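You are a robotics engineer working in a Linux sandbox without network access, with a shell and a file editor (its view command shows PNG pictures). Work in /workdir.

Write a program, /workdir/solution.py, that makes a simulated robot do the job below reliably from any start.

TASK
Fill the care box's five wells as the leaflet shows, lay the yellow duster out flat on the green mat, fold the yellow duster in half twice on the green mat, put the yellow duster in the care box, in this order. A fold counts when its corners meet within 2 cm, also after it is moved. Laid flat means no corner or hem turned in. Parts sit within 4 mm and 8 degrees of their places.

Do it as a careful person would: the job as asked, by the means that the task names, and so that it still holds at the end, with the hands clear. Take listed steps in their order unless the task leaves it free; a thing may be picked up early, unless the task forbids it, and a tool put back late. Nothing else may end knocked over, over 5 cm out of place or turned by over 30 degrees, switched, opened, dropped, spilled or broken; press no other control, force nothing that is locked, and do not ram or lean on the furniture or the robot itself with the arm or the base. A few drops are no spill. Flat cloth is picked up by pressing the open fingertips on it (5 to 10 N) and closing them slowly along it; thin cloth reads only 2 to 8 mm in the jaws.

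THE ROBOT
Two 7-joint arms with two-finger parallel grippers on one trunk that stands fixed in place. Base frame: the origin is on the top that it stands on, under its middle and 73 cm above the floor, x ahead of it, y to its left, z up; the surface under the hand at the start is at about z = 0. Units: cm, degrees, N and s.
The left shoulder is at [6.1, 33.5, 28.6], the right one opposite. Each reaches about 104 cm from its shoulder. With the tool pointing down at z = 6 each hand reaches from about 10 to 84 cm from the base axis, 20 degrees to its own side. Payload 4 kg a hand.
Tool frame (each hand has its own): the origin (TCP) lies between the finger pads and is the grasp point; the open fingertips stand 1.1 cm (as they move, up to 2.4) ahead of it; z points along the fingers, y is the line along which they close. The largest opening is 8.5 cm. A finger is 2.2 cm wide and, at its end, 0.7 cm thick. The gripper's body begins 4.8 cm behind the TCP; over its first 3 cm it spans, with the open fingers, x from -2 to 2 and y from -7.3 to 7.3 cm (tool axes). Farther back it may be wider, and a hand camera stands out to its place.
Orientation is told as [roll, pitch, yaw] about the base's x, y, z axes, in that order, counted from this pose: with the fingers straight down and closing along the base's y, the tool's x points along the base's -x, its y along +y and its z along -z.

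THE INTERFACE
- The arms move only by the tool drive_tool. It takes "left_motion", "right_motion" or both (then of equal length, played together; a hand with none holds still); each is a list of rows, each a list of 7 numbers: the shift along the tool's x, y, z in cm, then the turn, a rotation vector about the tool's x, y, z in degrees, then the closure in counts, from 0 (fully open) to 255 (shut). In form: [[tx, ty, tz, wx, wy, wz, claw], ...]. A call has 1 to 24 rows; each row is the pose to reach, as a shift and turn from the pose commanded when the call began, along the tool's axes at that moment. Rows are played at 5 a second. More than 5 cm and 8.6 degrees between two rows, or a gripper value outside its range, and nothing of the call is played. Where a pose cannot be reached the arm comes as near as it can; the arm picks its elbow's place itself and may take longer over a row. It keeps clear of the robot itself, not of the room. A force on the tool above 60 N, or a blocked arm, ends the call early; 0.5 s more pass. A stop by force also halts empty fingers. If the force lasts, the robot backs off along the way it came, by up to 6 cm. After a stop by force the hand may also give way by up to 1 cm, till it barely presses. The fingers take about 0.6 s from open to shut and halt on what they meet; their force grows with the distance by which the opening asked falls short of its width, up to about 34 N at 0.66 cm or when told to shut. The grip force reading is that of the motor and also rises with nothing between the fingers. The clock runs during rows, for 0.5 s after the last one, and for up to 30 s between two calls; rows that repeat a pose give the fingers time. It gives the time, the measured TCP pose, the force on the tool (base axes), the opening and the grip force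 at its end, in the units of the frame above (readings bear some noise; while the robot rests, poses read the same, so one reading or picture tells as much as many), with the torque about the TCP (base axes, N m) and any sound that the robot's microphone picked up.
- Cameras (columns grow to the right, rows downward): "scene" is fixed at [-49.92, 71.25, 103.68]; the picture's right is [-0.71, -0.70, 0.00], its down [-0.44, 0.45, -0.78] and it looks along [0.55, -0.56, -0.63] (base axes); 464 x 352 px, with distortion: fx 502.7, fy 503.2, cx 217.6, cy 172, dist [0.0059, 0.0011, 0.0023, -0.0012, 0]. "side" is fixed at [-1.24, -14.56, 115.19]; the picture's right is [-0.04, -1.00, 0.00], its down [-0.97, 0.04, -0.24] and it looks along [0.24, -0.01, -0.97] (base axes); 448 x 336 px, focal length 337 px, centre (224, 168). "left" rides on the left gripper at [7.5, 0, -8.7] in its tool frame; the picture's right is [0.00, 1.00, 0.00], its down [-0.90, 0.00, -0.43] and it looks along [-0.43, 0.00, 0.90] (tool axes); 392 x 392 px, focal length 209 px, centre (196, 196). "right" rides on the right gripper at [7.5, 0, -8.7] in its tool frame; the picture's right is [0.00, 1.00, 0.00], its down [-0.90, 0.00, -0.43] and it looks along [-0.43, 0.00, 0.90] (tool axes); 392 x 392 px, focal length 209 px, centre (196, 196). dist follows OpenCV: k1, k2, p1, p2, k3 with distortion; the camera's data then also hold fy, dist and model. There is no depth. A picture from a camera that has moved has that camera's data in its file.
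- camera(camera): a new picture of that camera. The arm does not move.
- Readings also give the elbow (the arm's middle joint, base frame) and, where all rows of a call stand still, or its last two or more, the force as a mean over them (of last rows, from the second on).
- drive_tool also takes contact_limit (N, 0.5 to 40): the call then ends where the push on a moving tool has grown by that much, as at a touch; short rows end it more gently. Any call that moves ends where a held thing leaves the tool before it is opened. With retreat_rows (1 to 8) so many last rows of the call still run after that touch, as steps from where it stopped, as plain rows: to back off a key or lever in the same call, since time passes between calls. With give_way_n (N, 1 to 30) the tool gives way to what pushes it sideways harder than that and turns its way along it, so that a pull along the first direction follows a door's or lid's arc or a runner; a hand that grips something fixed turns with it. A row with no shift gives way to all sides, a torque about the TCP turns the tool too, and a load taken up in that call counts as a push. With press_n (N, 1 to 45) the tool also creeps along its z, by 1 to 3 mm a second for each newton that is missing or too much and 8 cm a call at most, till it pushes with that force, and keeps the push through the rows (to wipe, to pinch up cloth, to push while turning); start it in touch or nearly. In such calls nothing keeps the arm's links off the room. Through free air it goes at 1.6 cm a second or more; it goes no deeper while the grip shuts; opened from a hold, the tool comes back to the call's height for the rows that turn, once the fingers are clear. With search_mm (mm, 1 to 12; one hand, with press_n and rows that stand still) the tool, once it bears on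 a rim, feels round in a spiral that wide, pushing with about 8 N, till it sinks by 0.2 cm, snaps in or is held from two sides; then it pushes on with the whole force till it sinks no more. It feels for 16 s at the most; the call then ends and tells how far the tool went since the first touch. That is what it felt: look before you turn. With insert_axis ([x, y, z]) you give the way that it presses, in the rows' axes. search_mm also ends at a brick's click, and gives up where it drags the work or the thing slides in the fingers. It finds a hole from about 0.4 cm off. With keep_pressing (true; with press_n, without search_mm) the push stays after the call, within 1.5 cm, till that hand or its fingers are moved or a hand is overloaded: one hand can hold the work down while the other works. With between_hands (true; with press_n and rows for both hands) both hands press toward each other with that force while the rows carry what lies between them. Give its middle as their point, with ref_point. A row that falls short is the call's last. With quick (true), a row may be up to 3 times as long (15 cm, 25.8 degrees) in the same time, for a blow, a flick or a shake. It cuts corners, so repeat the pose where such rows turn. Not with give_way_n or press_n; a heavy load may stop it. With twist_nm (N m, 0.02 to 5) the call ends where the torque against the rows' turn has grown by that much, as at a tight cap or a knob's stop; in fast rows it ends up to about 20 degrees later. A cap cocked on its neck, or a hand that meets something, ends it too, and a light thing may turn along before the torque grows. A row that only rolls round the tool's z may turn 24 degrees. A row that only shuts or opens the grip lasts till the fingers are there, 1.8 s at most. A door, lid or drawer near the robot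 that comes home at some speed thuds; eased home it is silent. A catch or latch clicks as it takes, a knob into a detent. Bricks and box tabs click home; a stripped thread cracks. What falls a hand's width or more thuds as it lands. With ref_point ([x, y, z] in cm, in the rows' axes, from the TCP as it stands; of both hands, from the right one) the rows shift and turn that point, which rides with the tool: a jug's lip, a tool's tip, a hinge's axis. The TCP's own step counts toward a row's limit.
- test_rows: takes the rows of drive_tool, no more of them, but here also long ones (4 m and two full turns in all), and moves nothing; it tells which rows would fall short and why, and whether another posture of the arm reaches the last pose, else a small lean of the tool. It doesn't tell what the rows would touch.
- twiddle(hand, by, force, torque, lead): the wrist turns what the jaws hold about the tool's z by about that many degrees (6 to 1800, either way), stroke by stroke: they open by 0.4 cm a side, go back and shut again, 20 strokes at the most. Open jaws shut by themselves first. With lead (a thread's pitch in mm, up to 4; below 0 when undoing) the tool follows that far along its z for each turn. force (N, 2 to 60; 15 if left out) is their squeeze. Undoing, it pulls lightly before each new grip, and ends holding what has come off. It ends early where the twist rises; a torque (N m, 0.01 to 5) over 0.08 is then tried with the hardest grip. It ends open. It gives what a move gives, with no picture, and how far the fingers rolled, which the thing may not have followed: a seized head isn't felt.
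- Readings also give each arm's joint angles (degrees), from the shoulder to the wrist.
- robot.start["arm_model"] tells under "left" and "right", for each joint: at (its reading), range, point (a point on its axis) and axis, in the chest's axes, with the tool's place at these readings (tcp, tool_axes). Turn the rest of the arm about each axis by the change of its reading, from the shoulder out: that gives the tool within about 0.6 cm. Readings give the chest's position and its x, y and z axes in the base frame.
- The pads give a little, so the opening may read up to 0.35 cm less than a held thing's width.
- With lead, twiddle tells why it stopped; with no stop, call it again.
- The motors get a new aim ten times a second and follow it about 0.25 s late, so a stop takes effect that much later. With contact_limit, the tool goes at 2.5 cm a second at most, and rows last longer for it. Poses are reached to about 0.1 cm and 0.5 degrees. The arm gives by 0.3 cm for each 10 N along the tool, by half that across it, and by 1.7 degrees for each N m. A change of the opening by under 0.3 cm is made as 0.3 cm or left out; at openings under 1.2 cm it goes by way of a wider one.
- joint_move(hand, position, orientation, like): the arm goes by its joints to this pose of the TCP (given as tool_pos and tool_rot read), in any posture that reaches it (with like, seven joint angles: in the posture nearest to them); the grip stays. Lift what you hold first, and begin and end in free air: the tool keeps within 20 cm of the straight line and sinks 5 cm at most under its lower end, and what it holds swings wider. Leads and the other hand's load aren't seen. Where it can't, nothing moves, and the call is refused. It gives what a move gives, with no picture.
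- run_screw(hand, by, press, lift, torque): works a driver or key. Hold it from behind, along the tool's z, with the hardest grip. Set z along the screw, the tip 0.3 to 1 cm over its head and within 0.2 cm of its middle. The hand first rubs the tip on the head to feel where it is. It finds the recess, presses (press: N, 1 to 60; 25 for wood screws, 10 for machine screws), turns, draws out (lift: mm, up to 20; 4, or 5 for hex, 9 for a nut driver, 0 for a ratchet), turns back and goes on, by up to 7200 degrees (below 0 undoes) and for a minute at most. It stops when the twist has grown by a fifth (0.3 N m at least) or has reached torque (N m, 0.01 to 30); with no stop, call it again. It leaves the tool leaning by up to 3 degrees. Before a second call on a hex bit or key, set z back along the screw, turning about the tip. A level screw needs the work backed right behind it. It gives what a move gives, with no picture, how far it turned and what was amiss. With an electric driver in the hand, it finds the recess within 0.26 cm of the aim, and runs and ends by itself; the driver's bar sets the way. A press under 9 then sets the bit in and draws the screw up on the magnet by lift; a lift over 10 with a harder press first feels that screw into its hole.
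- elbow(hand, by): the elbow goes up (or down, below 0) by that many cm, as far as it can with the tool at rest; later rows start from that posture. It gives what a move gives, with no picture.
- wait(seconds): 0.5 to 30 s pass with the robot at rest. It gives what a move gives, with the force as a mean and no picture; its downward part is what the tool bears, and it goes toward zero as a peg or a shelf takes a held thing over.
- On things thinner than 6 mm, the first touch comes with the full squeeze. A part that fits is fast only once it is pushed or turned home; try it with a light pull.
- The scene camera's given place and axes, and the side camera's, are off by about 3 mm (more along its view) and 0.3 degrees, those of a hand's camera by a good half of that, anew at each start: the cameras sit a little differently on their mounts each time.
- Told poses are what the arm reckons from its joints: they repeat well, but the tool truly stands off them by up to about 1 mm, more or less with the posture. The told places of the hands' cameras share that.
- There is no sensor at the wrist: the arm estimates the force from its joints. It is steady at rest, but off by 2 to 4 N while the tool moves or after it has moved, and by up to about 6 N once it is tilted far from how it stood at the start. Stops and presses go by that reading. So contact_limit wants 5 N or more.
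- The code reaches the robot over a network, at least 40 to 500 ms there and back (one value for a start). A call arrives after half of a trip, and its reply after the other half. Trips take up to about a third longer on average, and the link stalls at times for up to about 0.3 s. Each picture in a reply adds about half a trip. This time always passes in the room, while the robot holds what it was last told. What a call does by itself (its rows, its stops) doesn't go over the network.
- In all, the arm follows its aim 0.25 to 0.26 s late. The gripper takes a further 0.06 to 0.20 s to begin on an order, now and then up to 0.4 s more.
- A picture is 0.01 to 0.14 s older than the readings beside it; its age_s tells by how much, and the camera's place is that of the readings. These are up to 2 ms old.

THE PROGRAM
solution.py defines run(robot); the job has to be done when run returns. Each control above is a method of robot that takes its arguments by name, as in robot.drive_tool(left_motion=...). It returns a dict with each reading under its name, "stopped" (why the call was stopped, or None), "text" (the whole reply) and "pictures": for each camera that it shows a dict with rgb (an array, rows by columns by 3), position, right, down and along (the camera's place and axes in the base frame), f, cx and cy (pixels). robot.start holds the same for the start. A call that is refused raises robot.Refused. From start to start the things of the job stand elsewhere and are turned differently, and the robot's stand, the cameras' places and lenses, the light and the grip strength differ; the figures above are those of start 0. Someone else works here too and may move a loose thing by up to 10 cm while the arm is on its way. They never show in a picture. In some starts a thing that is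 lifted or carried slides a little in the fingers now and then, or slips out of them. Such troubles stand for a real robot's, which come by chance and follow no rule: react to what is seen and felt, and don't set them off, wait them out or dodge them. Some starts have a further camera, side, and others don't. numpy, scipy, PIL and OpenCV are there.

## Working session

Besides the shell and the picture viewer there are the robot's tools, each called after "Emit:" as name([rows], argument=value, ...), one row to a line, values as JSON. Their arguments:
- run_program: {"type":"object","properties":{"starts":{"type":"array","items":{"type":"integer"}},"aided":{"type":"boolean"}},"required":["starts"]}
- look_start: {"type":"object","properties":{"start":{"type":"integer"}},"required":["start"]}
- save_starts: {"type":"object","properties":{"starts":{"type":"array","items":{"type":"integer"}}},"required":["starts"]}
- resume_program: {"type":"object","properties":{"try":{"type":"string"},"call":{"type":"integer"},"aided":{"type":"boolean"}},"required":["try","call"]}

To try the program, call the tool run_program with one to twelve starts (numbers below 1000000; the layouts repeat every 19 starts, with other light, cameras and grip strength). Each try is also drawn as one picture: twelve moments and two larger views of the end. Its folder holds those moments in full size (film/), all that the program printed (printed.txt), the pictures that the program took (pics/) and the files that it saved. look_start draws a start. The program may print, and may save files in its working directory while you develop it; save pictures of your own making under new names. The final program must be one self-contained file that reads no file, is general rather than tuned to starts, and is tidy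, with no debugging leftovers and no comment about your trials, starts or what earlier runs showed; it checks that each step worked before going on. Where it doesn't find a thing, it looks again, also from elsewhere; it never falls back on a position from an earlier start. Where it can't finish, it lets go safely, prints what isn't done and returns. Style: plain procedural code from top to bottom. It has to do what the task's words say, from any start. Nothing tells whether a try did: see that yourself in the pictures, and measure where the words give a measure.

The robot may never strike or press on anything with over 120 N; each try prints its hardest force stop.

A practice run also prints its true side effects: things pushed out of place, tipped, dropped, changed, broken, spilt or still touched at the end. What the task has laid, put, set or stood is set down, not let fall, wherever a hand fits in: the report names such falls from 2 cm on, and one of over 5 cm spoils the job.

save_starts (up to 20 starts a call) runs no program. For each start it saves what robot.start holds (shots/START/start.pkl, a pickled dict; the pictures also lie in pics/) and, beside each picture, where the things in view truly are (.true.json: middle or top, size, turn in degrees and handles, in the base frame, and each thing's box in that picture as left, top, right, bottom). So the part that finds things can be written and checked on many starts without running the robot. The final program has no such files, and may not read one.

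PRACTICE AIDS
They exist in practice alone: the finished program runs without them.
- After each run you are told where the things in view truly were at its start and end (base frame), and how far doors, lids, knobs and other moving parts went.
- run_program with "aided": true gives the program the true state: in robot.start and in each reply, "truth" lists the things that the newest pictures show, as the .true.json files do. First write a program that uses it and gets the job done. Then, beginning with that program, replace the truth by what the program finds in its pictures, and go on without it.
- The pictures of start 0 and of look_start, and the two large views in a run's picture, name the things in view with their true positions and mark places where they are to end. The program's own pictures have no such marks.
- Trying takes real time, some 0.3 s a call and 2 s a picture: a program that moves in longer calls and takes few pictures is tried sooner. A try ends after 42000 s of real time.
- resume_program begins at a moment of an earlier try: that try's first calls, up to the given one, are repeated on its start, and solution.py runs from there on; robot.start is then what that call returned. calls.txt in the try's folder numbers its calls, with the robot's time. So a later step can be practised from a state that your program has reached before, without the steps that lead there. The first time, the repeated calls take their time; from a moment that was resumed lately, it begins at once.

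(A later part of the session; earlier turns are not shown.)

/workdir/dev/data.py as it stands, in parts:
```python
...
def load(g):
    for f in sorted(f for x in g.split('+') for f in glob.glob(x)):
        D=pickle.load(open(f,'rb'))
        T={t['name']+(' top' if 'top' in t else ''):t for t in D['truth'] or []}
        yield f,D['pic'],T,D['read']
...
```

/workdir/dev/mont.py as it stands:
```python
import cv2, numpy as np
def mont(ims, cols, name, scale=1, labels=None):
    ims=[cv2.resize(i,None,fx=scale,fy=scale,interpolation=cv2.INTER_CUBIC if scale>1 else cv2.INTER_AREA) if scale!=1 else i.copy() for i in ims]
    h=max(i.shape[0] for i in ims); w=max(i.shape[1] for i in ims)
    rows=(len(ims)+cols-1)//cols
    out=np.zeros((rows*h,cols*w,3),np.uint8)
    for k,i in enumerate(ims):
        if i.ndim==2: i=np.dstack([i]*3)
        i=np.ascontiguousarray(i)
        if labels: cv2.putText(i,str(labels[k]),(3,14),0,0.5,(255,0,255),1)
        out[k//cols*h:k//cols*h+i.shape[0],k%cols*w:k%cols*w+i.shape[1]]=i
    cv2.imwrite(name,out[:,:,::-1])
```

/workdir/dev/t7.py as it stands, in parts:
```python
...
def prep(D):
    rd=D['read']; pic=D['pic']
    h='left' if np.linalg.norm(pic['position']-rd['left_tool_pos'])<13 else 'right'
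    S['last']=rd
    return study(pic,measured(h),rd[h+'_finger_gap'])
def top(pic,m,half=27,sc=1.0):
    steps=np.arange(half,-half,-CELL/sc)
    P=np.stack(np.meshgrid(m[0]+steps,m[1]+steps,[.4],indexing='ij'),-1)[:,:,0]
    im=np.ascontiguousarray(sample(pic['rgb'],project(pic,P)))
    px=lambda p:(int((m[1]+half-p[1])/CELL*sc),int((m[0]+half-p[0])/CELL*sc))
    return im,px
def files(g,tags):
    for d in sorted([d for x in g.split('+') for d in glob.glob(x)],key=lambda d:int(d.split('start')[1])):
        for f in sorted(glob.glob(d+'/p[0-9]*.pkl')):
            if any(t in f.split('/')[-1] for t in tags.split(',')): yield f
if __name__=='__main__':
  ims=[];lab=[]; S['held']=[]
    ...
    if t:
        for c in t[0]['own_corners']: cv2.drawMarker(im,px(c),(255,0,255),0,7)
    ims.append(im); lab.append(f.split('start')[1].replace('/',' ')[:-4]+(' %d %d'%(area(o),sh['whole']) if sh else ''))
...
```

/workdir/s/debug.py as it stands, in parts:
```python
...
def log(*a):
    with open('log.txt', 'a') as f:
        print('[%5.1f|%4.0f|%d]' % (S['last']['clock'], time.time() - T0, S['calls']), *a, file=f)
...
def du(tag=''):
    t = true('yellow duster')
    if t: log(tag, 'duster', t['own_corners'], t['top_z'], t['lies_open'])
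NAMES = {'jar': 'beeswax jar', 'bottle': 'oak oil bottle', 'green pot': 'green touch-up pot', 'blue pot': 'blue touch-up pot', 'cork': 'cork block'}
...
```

Emit:
run_program(starts=[0,1,2,3,4,5,6,7,9,11,12,13], aided=true)

```text
start 0: the program ran to its end; ended at 188 s after 76 calls; force stops 0; side effects: none; picture: runs/023_start0/film.png
truly, at the start (base frame, cm): oak oil bottle middle [14.6, -15.5, 5.3], turned 42.0 degrees; beeswax jar middle [5.4, -23.9, 2.4], turned 27.0 degrees; green touch-up pot middle [17.6, -32.7, 2.8], turned -34.0 degrees; blue touch-up pot middle [14.8, -26.2, 2.8], turned -96.0 degrees; cork block middle [22.6, -16.7, 3.5], turned 106.0 degrees; yellow duster middle [39.3, 41.0, 1.8], its own corners [[46.7, 43.2, 0.1], [38.9, 39.1, 1.3], [25.6, 41.4, 0.1], [42.0, 50.7, 0.1]], 30% lying open; green mat top [39.5, 8.5, 0.2], turned -90.0 degrees; care box top [44.1, -28.5, 0.8], turned -90.0 degrees; care leaflet middle [65.4, -34.0, 13.3], turned -90.0 degrees; care box middle [41.0, -28.5, 1.8], turned -90.0 degrees
truly, at the end (base frame, cm): oak oil bottle middle [14.6, -15.5, 5.3], turned 42.0 degrees; beeswax jar middle [5.4, -23.9, 2.4], turned 27.0 degrees; green touch-up pot middle [17.6, -32.7, 2.8], turned -34.0 degrees; blue touch-up pot middle [14.8, -26.2, 2.8], turned -96.0 degrees; cork block middle [22.6, -16.7, 3.5], turned 106.0 degrees; yellow duster middle [41.4, 8.0, 0.6], its own corners [[51.4, 23.5, 0.3], [55.9, -6.7, 0.3], [24.8, -6.5, 0.3], [29.3, 24.7, 0.3]], 84% lying open; green mat top [39.5, 8.5, 0.2], turned -90.0 degrees; care box top [44.1, -28.5, 0.8], turned -90.0 degrees; care box middle [41.0, -28.5, 1.8], turned -90.0 degrees; care leaflet middle [65.4,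 -34.0, 13.3], turned -90.0 degrees

start 1: the program ran to its end; ended at 252 s after 110 calls; force stops 0; side effects: none; picture: runs/023_start1/film.png
truly, at the start (base frame, cm): oak oil bottle middle [6.6, -23.9, 5.3], turned -45.0 degrees; beeswax jar middle [13.6, -23.2, 2.4], turned -16.0 degrees; green touch-up pot middle [10.3, -12.3, 2.8], turned -127.0 degrees; blue touch-up pot middle [21.2, -28.5, 2.8], turned -79.0 degrees; cork block middle [22.1, -17.3, 3.5], turned -139.0 degrees; yellow duster middle [32.5, 42.0, 1.8], its own corners [[41.5, 45.8, 0.1], [32.3, 39.0, 0.1], [19.2, 40.4, 0.1], [35.4, 51.7, 0.1]], 33% lying open; green mat top [39.5, 13.5, 0.2], turned -90.0 degrees; care box top [44.1, -23.5, 0.8], turned -90.0 degrees; care box middle [41.0, -23.5, 1.8], turned -90.0 degrees; care leaflet middle [65.4, -29.0, 13.3], turned -90.0 degrees
truly, at the end (base frame, cm): oak oil bottle middle [6.6, -23.9, 5.3], turned -45.0 degrees; beeswax jar middle [13.6, -23.2, 2.4], turned -16.0 degrees; green touch-up pot middle [10.3, -12.3, 2.8], turned -127.0 degrees; blue touch-up pot middle [21.2, -28.5, 2.8], turned -79.0 degrees; cork block middle [22.1, -17.3, 3.5], turned -139.0 degrees; yellow duster middle [35.2, 13.9, 0.7], its own corners [[25.4, 4.3, 2.0], [28.2, 26.1, 0.5], [48.5, 30.6, 1.0], [46.0, 1.3, 0.9]], 70% lying open; green mat top [39.5, 13.5, 0.2], turned -90.0 degrees; care box top [44.1, -23.5, 0.8], turned -90.0 degrees; care box middle [41.0, -23.5, 1.8], turned -90.0 degrees; care leaflet middle [65.4, -29.0, 13.3], turned -90.0 degrees
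FAILED not flat

start 2: the program ran to its end; ended at 261 s after 110 calls; force stops 0; side effects: none; picture: runs/023_start2/film.png
truly, at the start (base frame, cm): oak oil bottle middle [4.2, -15.2, 5.3], turned 3.0 degrees; beeswax jar middle [20.5, -6.7, 2.4], turned -96.0 degrees; green touch-up pot middle [11.3, 6.7, 2.8], turned -121.0 degrees; blue touch-up pot middle [10.2, -4.6, 2.8], turned 34.0 degrees; cork block middle [19.7, -15.2, 3.5], turned -5.0 degrees; yellow duster middle [36.1, 59.7, 1.5], its own corners [[44.3, 60.2, 0.1], [35.4, 55.1, 0.1], [23.4, 60.8, 0.1], [39.6, 67.0, -4.5]], 32% lying open; green mat top [39.5, 23.5, 0.2], turned -90.0 degrees; care box top [44.1, -13.5, 0.8], turned -90.0 degrees; care box middle [41.0, -13.5, 1.8], turned -90.0 degrees; care leaflet middle [65.4, -19.0, 13.3], turned -90.0 degrees
truly, at the end (base frame, cm): oak oil bottle middle [4.2, -15.2, 5.3], turned 3.0 degrees; beeswax jar middle [20.5, -6.7, 2.4], turned -96.0 degrees; green touch-up pot middle [11.3, 6.7, 2.8], turned -121.0 degrees; blue touch-up pot middle [10.2, -4.6, 2.8], turned 34.0 degrees; cork block middle [19.7, -15.2, 3.5], turned -5.0 degrees; yellow duster middle [27.2, 27.9, 1.3], its own corners [[37.1, 43.4, 0.6], [40.0, 27.7, 0.3], [24.1, 8.4, 1.9], [32.6, 26.3, 0.6]], 37% lying open; green mat top [39.5, 23.5, 0.2], turned -90.0 degrees; care box top [44.1, -13.5, 0.8], turned -90.0 degrees; care box middle [41.0, -13.5, 1.8], turned -90.0 degrees
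FAILED not flat

start 3: the program ran to its end; ended at 186 s after 77 calls; force stops 0; side effects: none; picture: runs/023_start3/film.png
truly, at the start (base frame, cm): oak oil bottle middle [14.6, -27.8, 5.3], turned -8.0 degrees; beeswax jar middle [27.3, -42.5, 2.4], turned 67.0 degrees; green touch-up pot middle [13.8, 6.9, 2.8], turned -33.0 degrees; blue touch-up pot middle [17.2, -8.5, 2.8], turned 113.0 degrees; cork block middle [16.9, -20.5, 3.5], turned -62.0 degrees; yellow duster middle [32.2, 60.8, 1.7], its own corners [[40.7, 66.2, 0.1], [33.2, 57.6, 0.2], [18.7, 56.3, 0.1], [33.5, 67.2, -4.9]], 30% lying open; green mat top [39.5, 23.5, 0.2], turned -90.0 degrees; care box top [44.1, -13.5, 0.8], turned -90.0 degrees; care box middle [41.0, -13.5, 1.8], turned -90.0 degrees; care leaflet middle [65.4, -19.0, 13.3], turned -90.0 degrees
truly, at the end (base frame, cm): oak oil bottle middle [14.6, -27.8, 5.3], turned -8.0 degrees; beeswax jar middle [27.3, -42.5, 2.4], turned 67.0 degrees; green touch-up pot middle [13.8, 6.9, 2.8], turned -33.0 degrees; blue touch-up pot middle [17.2, -8.5, 2.8], turned 113.0 degrees; cork block middle [16.9, -20.5, 3.5], turned -62.0 degrees; yellow duster middle [38.1, 22.7, 0.4], its own corners [[22.2, 37.2, 1.1], [23.3, 6.4, 0.3], [54.5, 7.8, 0.3], [52.8, 37.7, 0.3]], 97% lying open; green mat top [39.5, 23.5, 0.2], turned -90.0 degrees; care box top [44.1, -13.5, 0.8], turned -90.0 degrees; care box middle [41.0, -13.5, 1.8], turned -90.0 degrees; care leaflet middle [65.4, -19.0, 13.3], turned -90.0 degrees

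start 4: the program ran to its end; ended at 268 s after 120 calls; force stops 0; side effects: none; picture: runs/023_start4/film.png
truly, at the start (base frame, cm): oak oil bottle middle [8.3, -6.4, 5.3], turned -131.0 degrees; beeswax jar middle [24.4, -23.1, 2.4], turned 80.0 degrees; green touch-up pot middle [20.0, 1.1, 2.8], turned -134.0 degrees; blue touch-up pot middle [14.3, -14.5, 2.8], turned -64.0 degrees; cork block middle [8.1, 13.3, 3.5], turned -71.0 degrees; yellow duster middle [31.9, 61.7, 1.8], its own corners [[38.9, 64.1, 0.1], [30.9, 62.0, 0.1], [19.3, 60.1, 0.1], [34.8, 71.3, 0.1]], 30% lying open; green mat top [39.5, 33.5, 0.2], turned -90.0 degrees; care box top [44.1, -3.5, 0.8], turned -90.0 degrees; care box middle [41.0, -3.5, 1.8], turned -90.0 degrees; care leaflet middle [65.4, -9.0, 13.3], turned -90.0 degrees
truly, at the end (base frame, cm): oak oil bottle middle [8.3, -6.4, 5.3], turned -131.0 degrees; beeswax jar middle [24.4, -23.1, 2.4], turned 80.0 degrees; green touch-up pot middle [20.0, 1.1, 2.8], turned -134.0 degrees; blue touch-up pot middle [14.3, -14.5, 2.8], turned -64.0 degrees; cork block middle [8.1, 13.3, 3.5], turned -71.0 degrees; yellow duster middle [31.7, 33.3, 0.8], its own corners [[48.7, 46.8, 0.3], [27.4, 44.9, 1.8], [22.7, 18.5, 4.5], [42.2, 17.2, 0.4]], 72% lying open; green mat top [39.5, 33.5, 0.2], turned -90.0 degrees; care box top [44.1, -3.5, 0.8], turned -90.0 degrees; care box middle [41.0, -3.5, 1.8], turned -90.0 degrees; care leaflet middle [65.4, -9.0, 13.3], turned -90.0 degrees
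FAILED not flat

start 5: the program ran to its end; ended at 275 s after 111 calls; force stops 0; side effects: none; picture: runs/023_start5/film.png
truly, at the start (base frame, cm): oak oil bottle middle [23.9, -24.1, 5.3], turned 55.0 degrees; beeswax jar middle [20.0, 6.2, 2.4], turned -49.0 degrees; green touch-up pot middle [22.3, -9.0, 2.8], turned 164.0 degrees; blue touch-up pot middle [11.6, -13.8, 2.8], turned 58.0 degrees; cork block middle [15.7, -24.3, 3.5], turned -144.0 degrees; yellow duster middle [37.6, 67.8, 1.8], its own corners [[46.4, 68.7, 0.1], [36.5, 67.8, 0.3], [23.8, 70.0, 0.1], [43.3, 73.4, 0.1]], 29% lying open; green mat top [39.5, 33.5, 0.2], turned -90.0 degrees; care box top [44.1, -3.5, 0.8], turned -90.0 degrees; care box middle [41.0, -3.5, 1.8], turned -90.0 degrees; care leaflet middle [65.4, -9.0, 13.3], turned -90.0 degrees
truly, at the end (base frame, cm): oak oil bottle middle [23.9, -24.1, 5.3], turned 55.0 degrees; beeswax jar middle [20.0, 6.2, 2.4], turned -49.0 degrees; green touch-up pot middle [22.3, -9.0, 2.8], turned 164.0 degrees; blue touch-up pot middle [11.6, -13.8, 2.8], turned 58.0 degrees; cork block middle [15.7, -24.3, 3.5], turned -144.0 degrees; yellow duster middle [39.7, 31.2, 0.5], its own corners [[53.6, 46.5, 0.4], [25.5, 46.1, 0.3], [24.3, 15.7, 0.3], [55.8, 16.8, 0.3]], 93% lying open; green mat top [39.5, 33.5, 0.2], turned -90.0 degrees; care box top [44.1, -3.5, 0.8], turned -90.0 degrees; care box middle [41.0, -3.5, 1.8], turned -90.0 degrees; care leaflet middle [65.4, -9.0, 13.3], turned -90.0 degrees

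start 6: the program ran to its end; ended at 301 s after 112 calls; force stops 0; side effects: none; picture: runs/023_start6/film.png
truly, at the start (base frame, cm): oak oil bottle middle [22.8, -27.4, 5.3], turned -136.0 degrees; beeswax jar middle [5.6, -11.6, 2.4], turned 79.0 degrees; green touch-up pot middle [1.1, -20.2, 2.8], turned 138.0 degrees; blue touch-up pot middle [39.3, -42.7, 2.8], turned 47.0 degrees; cork block middle [9.5, 2.5, 3.5], turned -35.0 degrees; yellow duster middle [27.6, 51.5, 1.4], its own corners [[35.0, 56.0, 0.1], [27.0, 50.6, 0.4], [15.2, 47.2, 0.1], [29.0, 56.9, -5.9]], 30% lying open; green mat top [39.5, 13.5, 0.2], turned -90.0 degrees; care box top [44.1, -23.5, 0.8], turned -90.0 degrees; care box middle [41.0, -23.5, 1.8], turned -90.0 degrees; care leaflet middle [65.4, -29.0, 13.3], turned -90.0 degrees
truly, at the end (base frame, cm): oak oil bottle middle [22.8, -27.4, 5.3], turned -136.0 degrees; beeswax jar middle [5.6, -11.6, 2.4], turned 79.0 degrees; green touch-up pot middle [1.1, -20.2, 2.8], turned 138.0 degrees; blue touch-up pot middle [39.3, -42.7, 2.8], turned 47.0 degrees; cork block middle [9.5, 2.5, 3.5], turned -35.0 degrees; yellow duster middle [34.0, 17.0, 0.8], its own corners [[52.6, 5.9, 0.3], [42.1, 30.0, 0.3], [27.6, 28.7, 0.5], [26.4, 1.9, 1.6]], 71% lying open; green mat top [39.5, 13.5, 0.2], turned -90.0 degrees; care box top [44.1, -23.5, 0.8], turned -90.0 degrees; care box middle [41.0, -23.5, 1.8], turned -90.0 degrees; care leaflet middle [65.4, -29.0, 13.3], turned -90.0 degrees
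FAILED not flat

start 7: the program ran to its end; ended at 271 s after 116 calls; force stops 0; side effects: none; picture: runs/023_start7/film.png
truly, at the start (base frame, cm): oak oil bottle middle [13.2, -15.5, 5.3], turned -144.0 degrees; beeswax jar middle [20.5, -39.7, 2.4], turned -94.0 degrees; green touch-up pot middle [22.1, -25.7, 2.8], turned -173.0 degrees; blue touch-up pot middle [19.7, -11.7, 2.8], turned 8.0 degrees; cork block middle [36.1, -39.4, 3.5], turned -93.0 degrees; yellow duster middle [33.1, 50.7, 1.7], its own corners [[40.7, 51.5, 0.1], [32.2, 49.3, 1.0], [19.3, 51.5, 0.1], [38.0, 54.9, 1.2]], 27% lying open; green mat top [39.5, 13.5, 0.2], turned -90.0 degrees; care box top [44.1, -23.5, 0.8], turned -90.0 degrees; care box middle [41.0, -23.5, 1.8], turned -90.0 degrees; care leaflet middle [65.4, -29.0, 13.3], turned -90.0 degrees
truly, at the end (base frame, cm): oak oil bottle middle [13.2, -15.5, 5.3], turned -144.0 degrees; beeswax jar middle [20.5, -39.7, 2.4], turned -94.0 degrees; green touch-up pot middle [22.1, -25.7, 2.8], turned -173.0 degrees; blue touch-up pot middle [19.7, -11.7, 2.8], turned 8.0 degrees; cork block middle [36.1, -39.4, 3.5], turned -93.0 degrees; yellow duster middle [43.5, 39.2, 0.8], its own corners [[51.0, 44.0, 0.3], [62.7, 37.5, 1.6], [51.0, 40.9, 0.9], [22.8, 36.7, 0.7]], 50% lying open; green mat top [39.5, 13.5, 0.2], turned -90.0 degrees; care box top [44.1, -23.5, 0.8], turned -90.0 degrees; care box middle [41.0, -23.5, 1.8], turned -90.0 degrees; care leaflet middle [65.4, -29.0, 13.3], turned -90.0 degrees
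FAILED not flat

start 9: the program ran to its end; ended at 258 s after 112 calls; force stops 0; side effects: none; picture: runs/023_start9/film.png
truly, at the start (base frame, cm): oak oil bottle middle [6.3, -22.3, 5.3], turned -80.0 degrees; beeswax jar middle [11.0, -4.2, 2.4], turned -41.0 degrees; green touch-up pot middle [10.7, 20.4, 2.8], turned -115.0 degrees; blue touch-up pot middle [14.9, -25.3, 2.8], turned 19.0 degrees; cork block middle [10.5, 5.3, 3.5], turned -165.0 degrees; yellow duster middle [27.6, 65.2, 1.4], its own corners [[35.3, 69.5, 0.1], [26.4, 64.6, 0.1], [16.4, 64.1, 0.1], [29.7, 72.5, -4.5]], 32% lying open; green mat top [34.5, 28.5, 0.2], turned -90.0 degrees; care box top [39.1, -8.5, 0.8], turned -90.0 degrees; care box middle [36.0, -8.5, 1.8], turned -90.0 degrees; care leaflet middle [60.4, -14.0, 13.3], turned -90.0 degrees
truly, at the end (base frame, cm): oak oil bottle middle [6.3, -22.3, 5.3], turned -80.0 degrees; beeswax jar middle [11.0, -4.2, 2.4], turned -41.0 degrees; green touch-up pot middle [10.7, 20.4, 2.8], turned -115.0 degrees; blue touch-up pot middle [14.9, -25.3, 2.8], turned 19.0 degrees; cork block middle [10.5, 5.3, 3.5], turned -165.0 degrees; yellow duster middle [30.2, 31.7, 1.0], its own corners [[37.6, 34.8, 0.3], [39.6, 19.5, 0.3], [28.2, 18.1, 0.6], [24.7, 39.3, 5.3]], 56% lying open; green mat top [34.5, 28.5, 0.2], turned -90.0 degrees; care box top [39.1, -8.5, 0.8], turned -90.0 degrees; care box middle [36.0, -8.5, 1.8], turned -90.0 degrees; care leaflet middle [60.4, -14.0, 13.3], turned -90.0 degrees
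FAILED not flat

start 11: the program ran to its end; ended at 247 s after 110 calls; force stops 0; side effects: none; picture: runs/023_start11/film.png
truly, at the start (base frame, cm): oak oil bottle middle [16.0, -5.3, 5.3], turned 88.0 degrees; beeswax jar middle [9.0, -7.3, 2.4], turned 81.0 degrees; green touch-up pot middle [15.5, -23.0, 2.8], turned 50.0 degrees; blue touch-up pot middle [4.2, 10.0, 2.8], turned -114.0 degrees; cork block middle [7.8, -17.2, 3.5], turned 1.0 degrees; yellow duster middle [21.0, 59.2, 1.7], its own corners [[29.1, 60.4, 0.1], [20.1, 58.9, 0.1], [8.2, 60.8, 0.1], [24.6, 69.7, 0.1]], 31% lying open; green mat top [34.5, 28.5, 0.2], turned -90.0 degrees; care box top [39.1, -8.5, 0.8], turned -90.0 degrees; care box middle [36.0, -8.5, 1.8], turned -90.0 degrees; care leaflet middle [60.4, -14.0, 13.3], turned -90.0 degrees
truly, at the end (base frame, cm): oak oil bottle middle [16.0, -5.3, 5.3], turned 88.0 degrees; beeswax jar middle [9.0, -7.3, 2.4], turned 81.0 degrees; green touch-up pot middle [15.5, -23.0, 2.8], turned 50.0 degrees; blue touch-up pot middle [4.2, 10.0, 2.8], turned -114.0 degrees; cork block middle [7.8, -17.2, 3.5], turned 1.0 degrees; yellow duster middle [27.0, 16.8, 1.5], its own corners [[18.6, 32.8, 0.3], [31.8, 13.6, 0.7], [35.1, 18.7, 1.4], [28.8, 19.0, 0.8]], 25% lying open; green mat top [34.5, 28.5, 0.2], turned -90.0 degrees; care box top [39.1, -8.5, 0.8], turned -90.0 degrees; care box middle [36.0, -8.5, 1.8], turned -90.0 degrees; care leaflet middle [60.4, -14.0, 13.3], turned -90.0 degrees
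FAILED not flat

start 12: the program ran to its end; ended at 238 s after 114 calls; force stops 0; side effects: none; picture: runs/023_start12/film.png
truly, at the start (base frame, cm): oak oil bottle middle [14.4, -23.6, 5.3], turned 76.0 degrees; beeswax jar middle [20.8, -3.0, 2.4], turned 146.0 degrees; green touch-up pot middle [7.4, 13.9, 2.8], turned -128.0 degrees; blue touch-up pot middle [7.0, -7.4, 2.8], turned -159.0 degrees; cork block middle [14.4, -11.4, 3.5], turned -142.0 degrees; yellow duster middle [37.2, 61.8, 1.8], its own corners [[45.1, 65.4, 0.1], [36.6, 61.1, 0.1], [23.2, 60.0, 0.1], [39.8, 70.2, 0.1]], 29% lying open; green mat top [39.5, 33.5, 0.2], turned -90.0 degrees; care box top [44.1, -3.5, 0.8], turned -90.0 degrees; care box middle [41.0, -3.5, 1.8], turned -90.0 degrees; care leaflet middle [65.4, -9.0, 13.3], turned -90.0 degrees
truly, at the end (base frame, cm): oak oil bottle middle [14.4, -23.6, 5.3], turned 76.0 degrees; beeswax jar middle [20.8, -3.0, 2.4], turned 146.0 degrees; green touch-up pot middle [7.4, 13.9, 2.8], turned -128.0 degrees; blue touch-up pot middle [7.0, -7.4, 2.8], turned -159.0 degrees; cork block middle [14.4, -11.4, 3.5], turned -142.0 degrees; yellow duster middle [35.0, 34.9, 0.9], its own corners [[26.5, 47.6, 2.9], [43.8, 46.1, 0.4], [40.5, 26.0, 0.3], [21.7, 24.3, 2.9]], 59% lying open; green mat top [39.5, 33.5, 0.2], turned -90.0 degrees; care box top [44.1, -3.5, 0.8], turned -90.0 degrees; care box middle [41.0, -3.5, 1.8], turned -90.0 degrees; care leaflet middle [65.4, -9.0, 13.3], turned -90.0 degrees
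FAILED not flat

start 13: the program ran to its end; ended at 255 s after 106 calls; force stops 0; side effects: none; picture: runs/023_start13/film.png
truly, at the start (base frame, cm): oak oil bottle middle [35.3, -44.0, 5.3], turned -168.0 degrees; beeswax jar middle [4.9, -15.7, 2.4], turned -130.0 degrees; green touch-up pot middle [17.3, -11.8, 2.8], turned 87.0 degrees; blue touch-up pot middle [0.1, -23.7, 2.8], turned 130.0 degrees; cork block middle [17.7, -23.7, 3.5], turned 18.0 degrees; yellow duster middle [29.3, 51.0, 1.7], its own corners [[36.3, 57.5, 0.1], [29.7, 48.1, 0.1], [17.6, 46.9, 0.1], [28.9, 61.1, 0.1]], 31% lying open; green mat top [34.5, 18.5, 0.2], turned -90.0 degrees; care box top [39.1, -18.5, 0.8], turned -90.0 degrees; care leaflet middle [60.4, -24.0, 13.3], turned -90.0 degrees; care box middle [36.0, -18.5, 1.8], turned -90.0 degrees
truly, at the end (base frame, cm): oak oil bottle middle [35.3, -44.0, 5.3], turned -168.0 degrees; beeswax jar middle [4.9, -15.7, 2.4], turned -130.0 degrees; green touch-up pot middle [17.3, -11.8, 2.8], turned 87.0 degrees; blue touch-up pot middle [0.1, -23.7, 2.8], turned 130.0 degrees; cork block middle [17.7, -23.7, 3.5], turned 18.0 degrees; yellow duster middle [34.4, 20.0, 0.4], its own corners [[50.0, 5.4, 1.4], [48.3, 36.6, 0.3], [23.2, 35.4, 1.3], [25.0, 4.2, 1.7]], 88% lying open; green mat top [34.5, 18.5, 0.2], turned -90.0 degrees; care box top [39.1, -18.5, 0.8], turned -90.0 degrees; care box middle [36.0, -18.5, 1.8], turned -90.0 degrees; care leaflet middle [60.4, -24.0, 13.3], turned -90.0 degrees
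```

```bash
cd /workdir; python3 dev/t7.py 'runs/023_start[0-5]' 7 0.72 op,flat 0; python3 - <<'EOF'
EOF
cat > dev/t8.py <<'EOF'
# rows = starts, columns = looks
exec(open('dev/t7.py').read().split("if __name__")[0])
sc=float(sys.argv[3]); half=float(sys.argv[4]) if len(sys.argv)>4 else 24
rows={}
for f in files(sys.argv[1],sys.argv[2]):
    D=pickle.load(open(f,'rb')); pic=prep(D); t=[t for t in D['truth'] or [] if 'duster' in t['name']]
    m=t[0]['centre'] if t else pic['position']*[1,1,0]
    im,px=top(pic,m,half,sc)
    if t:
        for k,c in enumerate(t[0]['own_corners']): cv2.drawMarker(im,px(c),[(255,0,0),(0,0,255),(255,0,255),(0,0,0)][k],0,7)
    n=f.split('start')[1].split('/')[0]
    if os.path.exists(os.path.dirname(f)+'/log.txt'):
        L=open(os.path.dirname(f)+'/log.txt').read().split('\n'); now=D['read']['clock']
        import re
        for l in L:
            g=re.match(r'\[ *([\d.]+)\|.*?(TURN|DRAG|GRIPS) (.*)',l)
            if g and now-.5<float(g[1])<now+14:
                for v in re.findall(r'\[([^\[\]\(]*)\]',g[3]):
                    cv2.circle(im,px([float(x) for x in v.split()]),4,(255,255,255),1)
    cv2.putText(im,n+' '+f.split('/')[-1][4:-4]+(' %d'%(100*t[0]['lies_open']) if t else ''),(3,12),0,.42,(255,255,255),1); rows.setdefault(n,[]).append(im)
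w=max(len(r) for r in rows.values())
mont([i for r in rows.values() for i in r+[r[0]*0]*(w-len(r))],w,'v/a.png')
EOF
sed -i '1s/import sys,glob,pickle/import os,sys,glob,pickle/' dev/t7.py; python3 dev/t8.py 'runs/023_start[0-5]' op,flat 0.95
```

```text
0.026250600814819336
```

View /workdir/v/a.png

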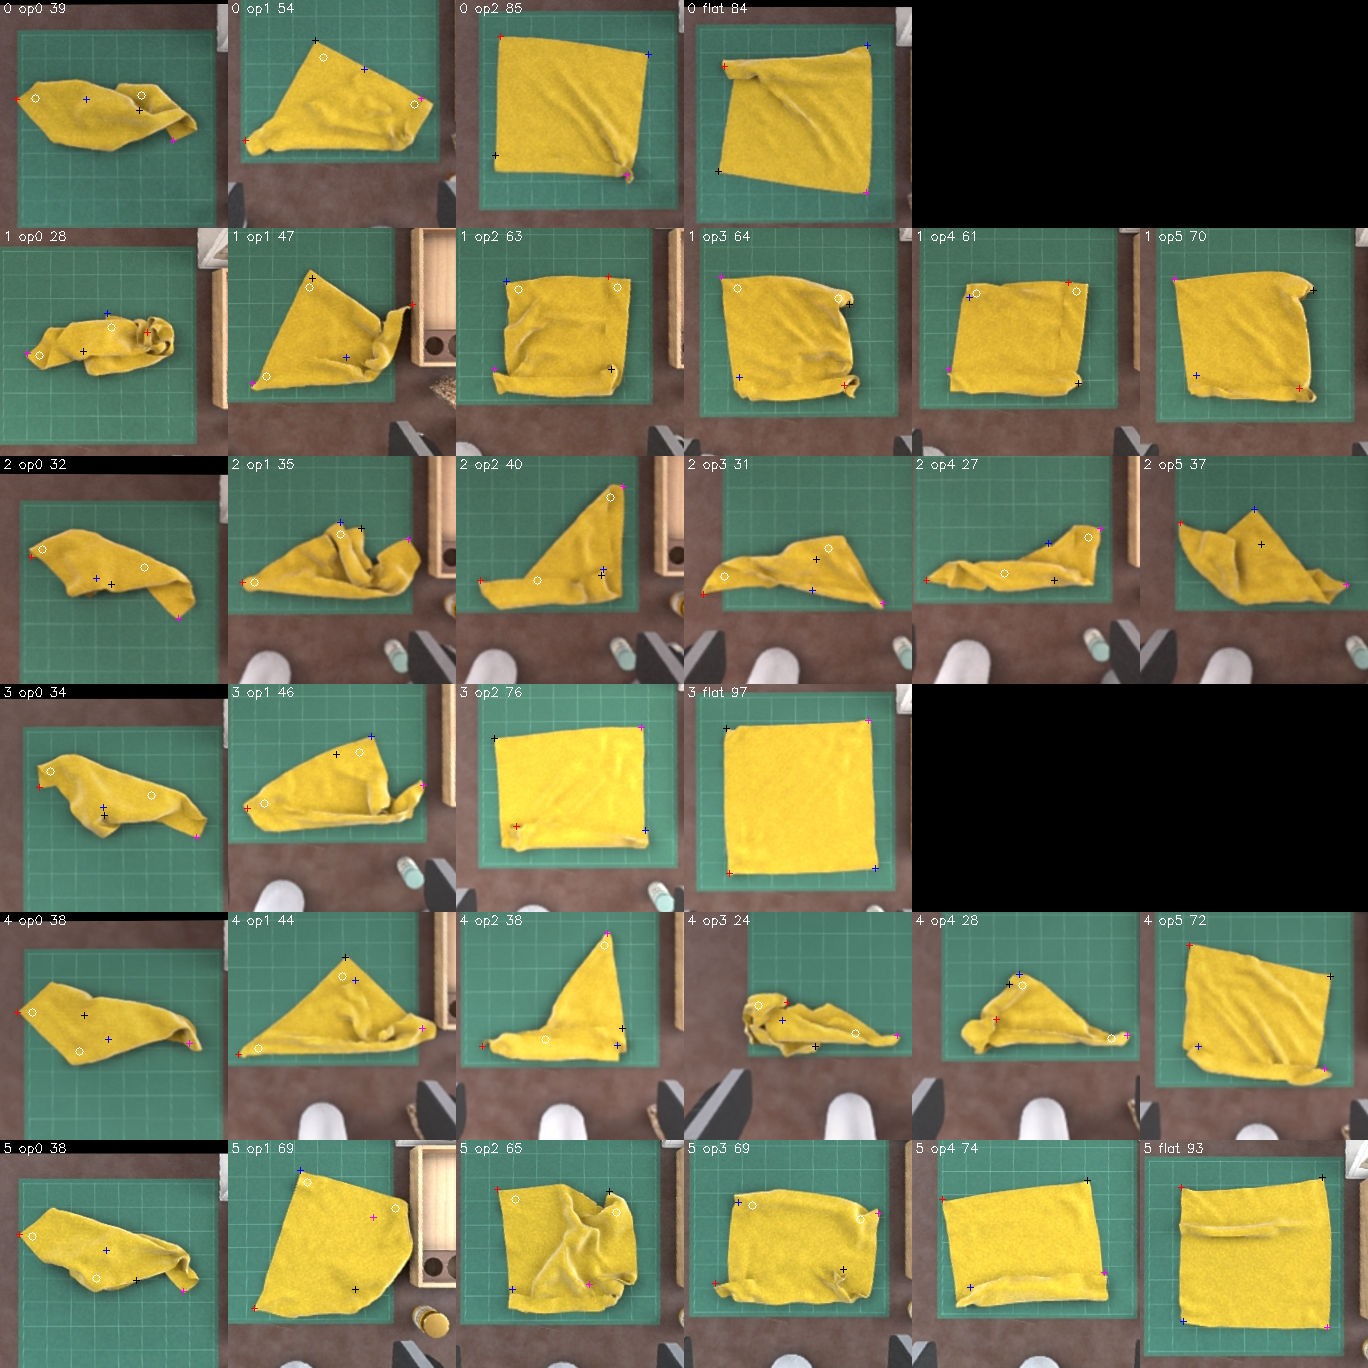

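```bash
cd /workdir && python3 dev/t8.py 'runs/023_start[6-9]+runs/023_start1[1-3]' op,flat 0.95; for n in 0 2 4 6; do echo == $n; grep -E "pinched|taut|SHORT|TURN|FLAT|LAG" runs/023_start$n/log.txt | sed 's/array//g' | cut -c1-190; done
```

```text
== 0
[ 49.7| 149|19] pinched [0.24] [0.24]
[ 66.6| 249|27] TURN [46.41  3.48  0.3 ] [45.81 25.63  0.3 ] span 22.2 spin -2 cost 6 [(-19, 0), (76, 0)]
[ 90.5| 412|34] pinched [0.71, 0.2] [0.2, 0.2]
[ 97.5| 474|36] SHORT [('left', ([65.2 , 31.66, 35.18]), ([65.12, 25.59, 34.77]))] ["left joints allow a turn about the tool's z of: [180.0, -200.0]", "stopped in row 13 (left hand): the for
[ 97.5| 474|36] taut 22.2 -> 27.8 [(([ 0.9, -3.8, -2. ]), 0.2), (([0.7, 0.8, 0. ]), 0.2)]
[110.9| 539|43] TURN [30.67 -7.22  0.3 ] [40.7  11.89  0.3 ] span 21.6 spin 28 cost 10 [(6, 0), (-64, 0)]
[127.2| 631|50] pinched [0.12, 0.15] [0.12, 0.15]
[134.6| 690|52] SHORT [('left', ([65.2 , 31.16, 35.18]), ([65.07, 25.31, 35.05]))] ["left joints allow a turn about the tool's z of: [230.0, -140.0]", "stopped in row 15 (left hand): the for
[134.6| 690|52] taut 21.6 -> 27.8 [(([-1. , -1.9,  0.7]), 0.09), (([-1.7,  3.5, -0.6]), 0.15)]
[138.7| 722|53] SHORT [('left', ([24.79, 24.29,  3.62]), ([24.63, 24.31,  3.77])), ('right', ([24.28, -2.46,  3.55]), ([24.13, -2.5 ,  3.62]))] ["left joints allow a turn about the tool's z 
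[149.3| 763|60] FLAT 1 spin 7 cost 6 [(-97, 0), (83, 0)]
[167.3| 844|67] pinched [0.24, 0.24] [0.24, 0.24]
== 2
[ 49.1| 202|19] pinched [0.48] [0.24]
[ 64.0| 291|27] TURN [46.4  18.36  0.3 ] [50.23 39.7   0.3 ] span 21.7 spin 10 cost 7 [(88, 0), (66, 0)]
[ 78.9| 393|34] pinched [0.24, 0.36] [0.24, 0.32]
[ 83.4| 450|36] SHORT [('left', ([65.13, 46.07, 35.15]), ([65.31, 35.73, 34.92]))] ["left joints allow a turn about the tool's z of: [280.0, -90.0]", "stopped in row 5 (left hand): the force
[ 83.4| 450|36] taut 21.7 -> 23.1 [(([ 0.8, -4.3, -0.3]), 0.24), (([ 0.4,  1. , -0.8]), 0.32)]
[ 97.2| 524|43] TURN [35.4  17.87  0.3 ] [25.32 35.88  0.3 ] span 20.6 spin -29 cost 34 [(36, -16), (12, 0)]
[116.0| 665|50] pinched [0.32, 0.44] [0.32, 0.4]
[121.5| 722|52] SHORT [('left', ([65.13, 45.39, 35.23]), ([65.24, 35.43, 35.18]))] ["left joints allow a turn about the tool's z of: [190.0, -180.0]", "stopped in row 6 (left hand): the forc
[121.5| 722|52] taut 20.6 -> 22.8 [(([ 3.6, -1. , -2.6]), 0.32), (([-0.3,  2.3,  0.2]), 0.4)]
[133.3| 791|59] TURN [42.94  8.64  0.3 ] [25.47 24.11  0.3 ] span 23.3 spin -48 cost 30 [(-53, -16), (-7, 0)]
[151.7| 944|66] pinched [0.4, 0.36] [0.4, 0.36]
[156.9| 998|68] SHORT [('left', ([65.08, 47.9 , 35.19]), ([65.11, 36.99, 35.14]))] ["left joints allow a turn about the tool's z of: [80.0, -290.0]", "stopped in row 4 (left hand): the force
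[156.9| 998|68] taut 23.3 -> 24.2 [(([-0.2,  0.9,  3.3]), 0.36), (([ 0. ,  1. , -0.2]), 0.36)]
[170.1|1071|75] TURN [31.86 22.2   0.3 ] [26.02 44.07  0.3 ] span 22.6 spin -15 cost 23 [(10, -8), (80, 0)]
[189.6|1237|82] pinched [0.0, 0.6] [0.0, 0.44]
[200.1|1392|85] pinched [0.56] [0.52]
[205.5|1453|87] SHORT [('left', ([65.12, 47.02, 35.23]), ([65.31, 36.25, 34.99]))] ["left joints allow a turn about the tool's z of: [180.0, -190.0]", "stopped in row 5 (left hand): the forc
[205.5|1453|87] taut 22.6 -> 23.8 [(([-1.2, -2.2,  0. ]), 0.44), (([0.6, 1.7, 0.1]), 0.4)]
[218.3|1532|94] TURN [32.53  7.6   0.3 ] [24.95 25.34  0.3 ] span 19.3 spin -23 cost 39 [(50, -24), (125, 0)]
[243.4|1680|101] pinched [0.6, 0.28] [0.36, 0.28]
[248.7|1721|103] SHORT [('left', ([65.14, 43.99, 35.23]), ([65.1 , 33.61, 35.4 ]))] ["left joints allow a turn about the tool's z of: [220.0, -160.0]", "stopped in row 4 (left hand): the for
[248.7|1721|103] taut 19.3 -> 20.6 [(([ 1.3, -1.2,  0.7]), 0.36), (([-1.6, -0.4,  0.4]), 0.28)]
== 4
[ 38.6| 168|17] pinched [0.48] [0.44]
[ 60.4| 265|27] TURN [47.3  52.44  0.3 ] [39.04 42.39  0.3 ] span 13.0 spin 39 cost 52 [(89, 0), (31, 32)]
[ 69.4| 290|37] TURN [46.65 29.31  0.3 ] [48.2  51.37  0.3 ] span 22.1 spin 4 cost 21 [(74, 0), (78, 16)]
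[ 91.4| 471|44] pinched [0.23, 0.4] [0.23, 0.4]
[ 97.5| 537|46] SHORT [('left', ([65.2 , 56.98, 35.22]), ([65.3 , 48.38, 35.04]))] ["left joints allow a turn about the tool's z of: [250.0, -120.0]", "stopped in row 10 (left hand): the for
[ 97.5| 537|46] taut 22.1 -> 25.7 [(([ 1.8, -2.7,  0.2]), 0.23), (([-0.5,  3.3, -0.4]), 0.36)]
[111.8| 629|53] TURN [37.55 28.23  0.3 ] [22.36 45.9   0.3 ] span 23.3 spin -41 cost 32 [(2, -16), (120, 0)]
[130.9| 742|60] pinched [0.2, 0.48] [0.2, 0.23]
[137.2| 800|62] SHORT [('left', ([65.17, 58.04, 35.21]), ([65.35, 48.01, 35.13]))] ["left joints allow a turn about the tool's z of: [130.0, -240.0]", "stopped in row 7 (left hand): the forc
[137.2| 800|62] taut 23.3 -> 25.3 [(([ 0.2, -2.9, -0.1]), 0.2), (([0. , 1.7, 0.5]), 0.23)]
[148.9| 880|69] TURN [44.5  23.93  0.3 ] [24.64 36.29  0.3 ] span 23.4 spin -58 cost 44 [(-16, -16), (0, 0)]
[168.1|1008|76] pinched [0.64, 0.85] [0.23, 0.81]
[176.5|1078|78] SHORT [('left', ([65.17, 58.07, 35.13]), ([65.32, 54.19, 35.18]))] ["left joints allow a turn about the tool's z of: [100.0, -270.0]", "stopped in row 19 (left hand): the for
[176.5|1078|78] taut 23.4 -> 31.6 [(([ 0.3, -3.3,  0. ]), 0.23), (([ 0.2,  1.8, -0.6]), 0.85)]
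[194.1|1161|87] TURN [23.58 31.42  0.3 ] [29.32 51.9   0.3 ] span 21.3 spin 16 cost 5 [(39, 0), (56, 0)]
[211.7|1308|94] pinched [0.68, 0.6] [0.64, 0.36]
[218.6|1389|96] SHORT [('left', ([65.25, 56.07, 35.27]), ([65.45, 47.48, 35.19]))] ["left joints allow a turn about the tool's z of: [230.0, -150.0]", "stopped in row 10 (left hand): the for
[218.6|1389|96] taut 21.3 -> 24.9 [(([ 1.6, -3.5,  0.9]), 0.64), (([0.2, 3.4, 0.4]), 0.36)]
[231.8|1470|103] TURN [23.47 18.36  0.3 ] [34.76 36.98  0.3 ] span 21.8 spin 31 cost 9 [(16, 0), (120, 0)]
[246.8|1531|110] pinched [0.2, 0.23] [0.2, 0.23]
[252.8|1567|112] SHORT [('left', ([65.24, 56.55, 35.29]), ([65.29, 46.02, 35.28]))] ["left joints allow a turn about the tool's z of: [220.0, -150.0]", "stopped in row 5 (left hand): the for
[252.8|1567|112] taut 21.8 -> 23.1 [(([-0.1, -2.4, -1.6]), 0.2), (([0. , 2.1, 0.4]), 0.23)]
== 6
[ 53.0| 160|19] pinched [0.23] [0.23]
[ 71.2| 268|27] TURN [46.84  8.59  0.3 ] [49.78 29.71  0.3 ] span 21.3 spin 8 cost 6 [(73, 0), (65, 0)]
[ 93.5| 422|34] pinched [0.49, 0.59] [0.23, 0.4]
[ 99.5| 483|36] SHORT [('left', ([64.69, 36.06, 35.16]), ([64.67, 26.71, 35.05]))] ["left joints allow a turn about the tool's z of: [280.0, -90.0]", "stopped in row 7 (left hand): the force
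[ 99.5| 483|36] taut 21.3 -> 23.8 [(([-0.4, -1.8,  2.7]), 0.23), (([-0.9,  1.8,  1.7]), 0.4)]
[118.2| 620|44] TURN [34.95  6.17  0.3 ] [22.44 24.81  0.3 ] span 22.5 spin -34 cost 33 [(-12, -16), (137, 0)]
[141.2| 744|51] pinched [0.4, 0.23] [0.2, 0.23]
[147.6| 805|53] SHORT [('left', ([64.69, 37.07, 35.17]), ([64.61, 26.32, 35.35]))] ["left joints allow a turn about the tool's z of: [150.0, -220.0]", "stopped in row 6 (left hand): the forc
[147.6| 805|53] taut 22.5 -> 23.8 [(([-1.7, -2.2,  1.3]), 0.2), (([0.7, 1.9, 0.6]), 0.23)]
[165.6| 920|61] TURN [49.39  7.8   0.3 ] [41.66 27.18  0.3 ] span 20.9 spin -22 cost 9 [(58, 0), (-25, 0)]
[182.2| 989|68] pinched [0.2, 0.23] [0.17, 0.23]
[188.2|1033|70] SHORT [('left', ([64.69, 35.59, 35.18]), ([64.53, 24.56, 35.23]))] ["left joints allow a turn about the tool's z of: [240.0, -140.0]", "stopped in row 4 (left hand): the forc
[188.2|1033|70] taut 20.9 -> 21.8 [(([ 0.9, -1.3,  0.1]), 0.17), (([ 0.1,  0. , -0.6]), 0.23)]
[205.3|1126|78] TURN [45.65  0.58  0.3 ] [50.23 21.26  0.3 ] span 21.2 spin 12 cost 7 [(22, 0), (-55, 0)]
[227.3|1272|85] pinched [0.43, 0.43] [0.17, 0.2]
[232.8|1308|87] SHORT [('left', ([64.69, 35.7 , 35.18]), ([64.62, 25.76, 34.95]))] ["left joints allow a turn about the tool's z of: [240.0, -140.0]", "stopped in row 5 (left hand): the forc
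[232.8|1308|87] taut 21.2 -> 22.8 [(([-0.3,  1.2,  0.9]), 0.17), (([0.1, 0.4, 0.2]), 0.2)]
[251.0|1404|95] TURN [27.43 -0.43  0.3 ] [49.05  0.52  0.3 ] span 21.6 spin 87 cost 16 [(-52, 0), (62, 0)]
[273.4|1512|102] pinched [0.36, 0.33] [0.23, 0.2]
[280.2|1551|104] SHORT [('left', ([64.69, 36.17, 35.18]), ([64.79, 27.81, 34.96]))] ["left joints allow a turn about the tool's z of: [230.0, -140.0]", "stopped in row 9 (left hand): the for
[280.2|1551|104] taut 21.6 -> 25.2 [(([-1.5, -1.6,  1.9]), 0.23), (([-0.3,  1.7,  0.5]), 0.17)]
```

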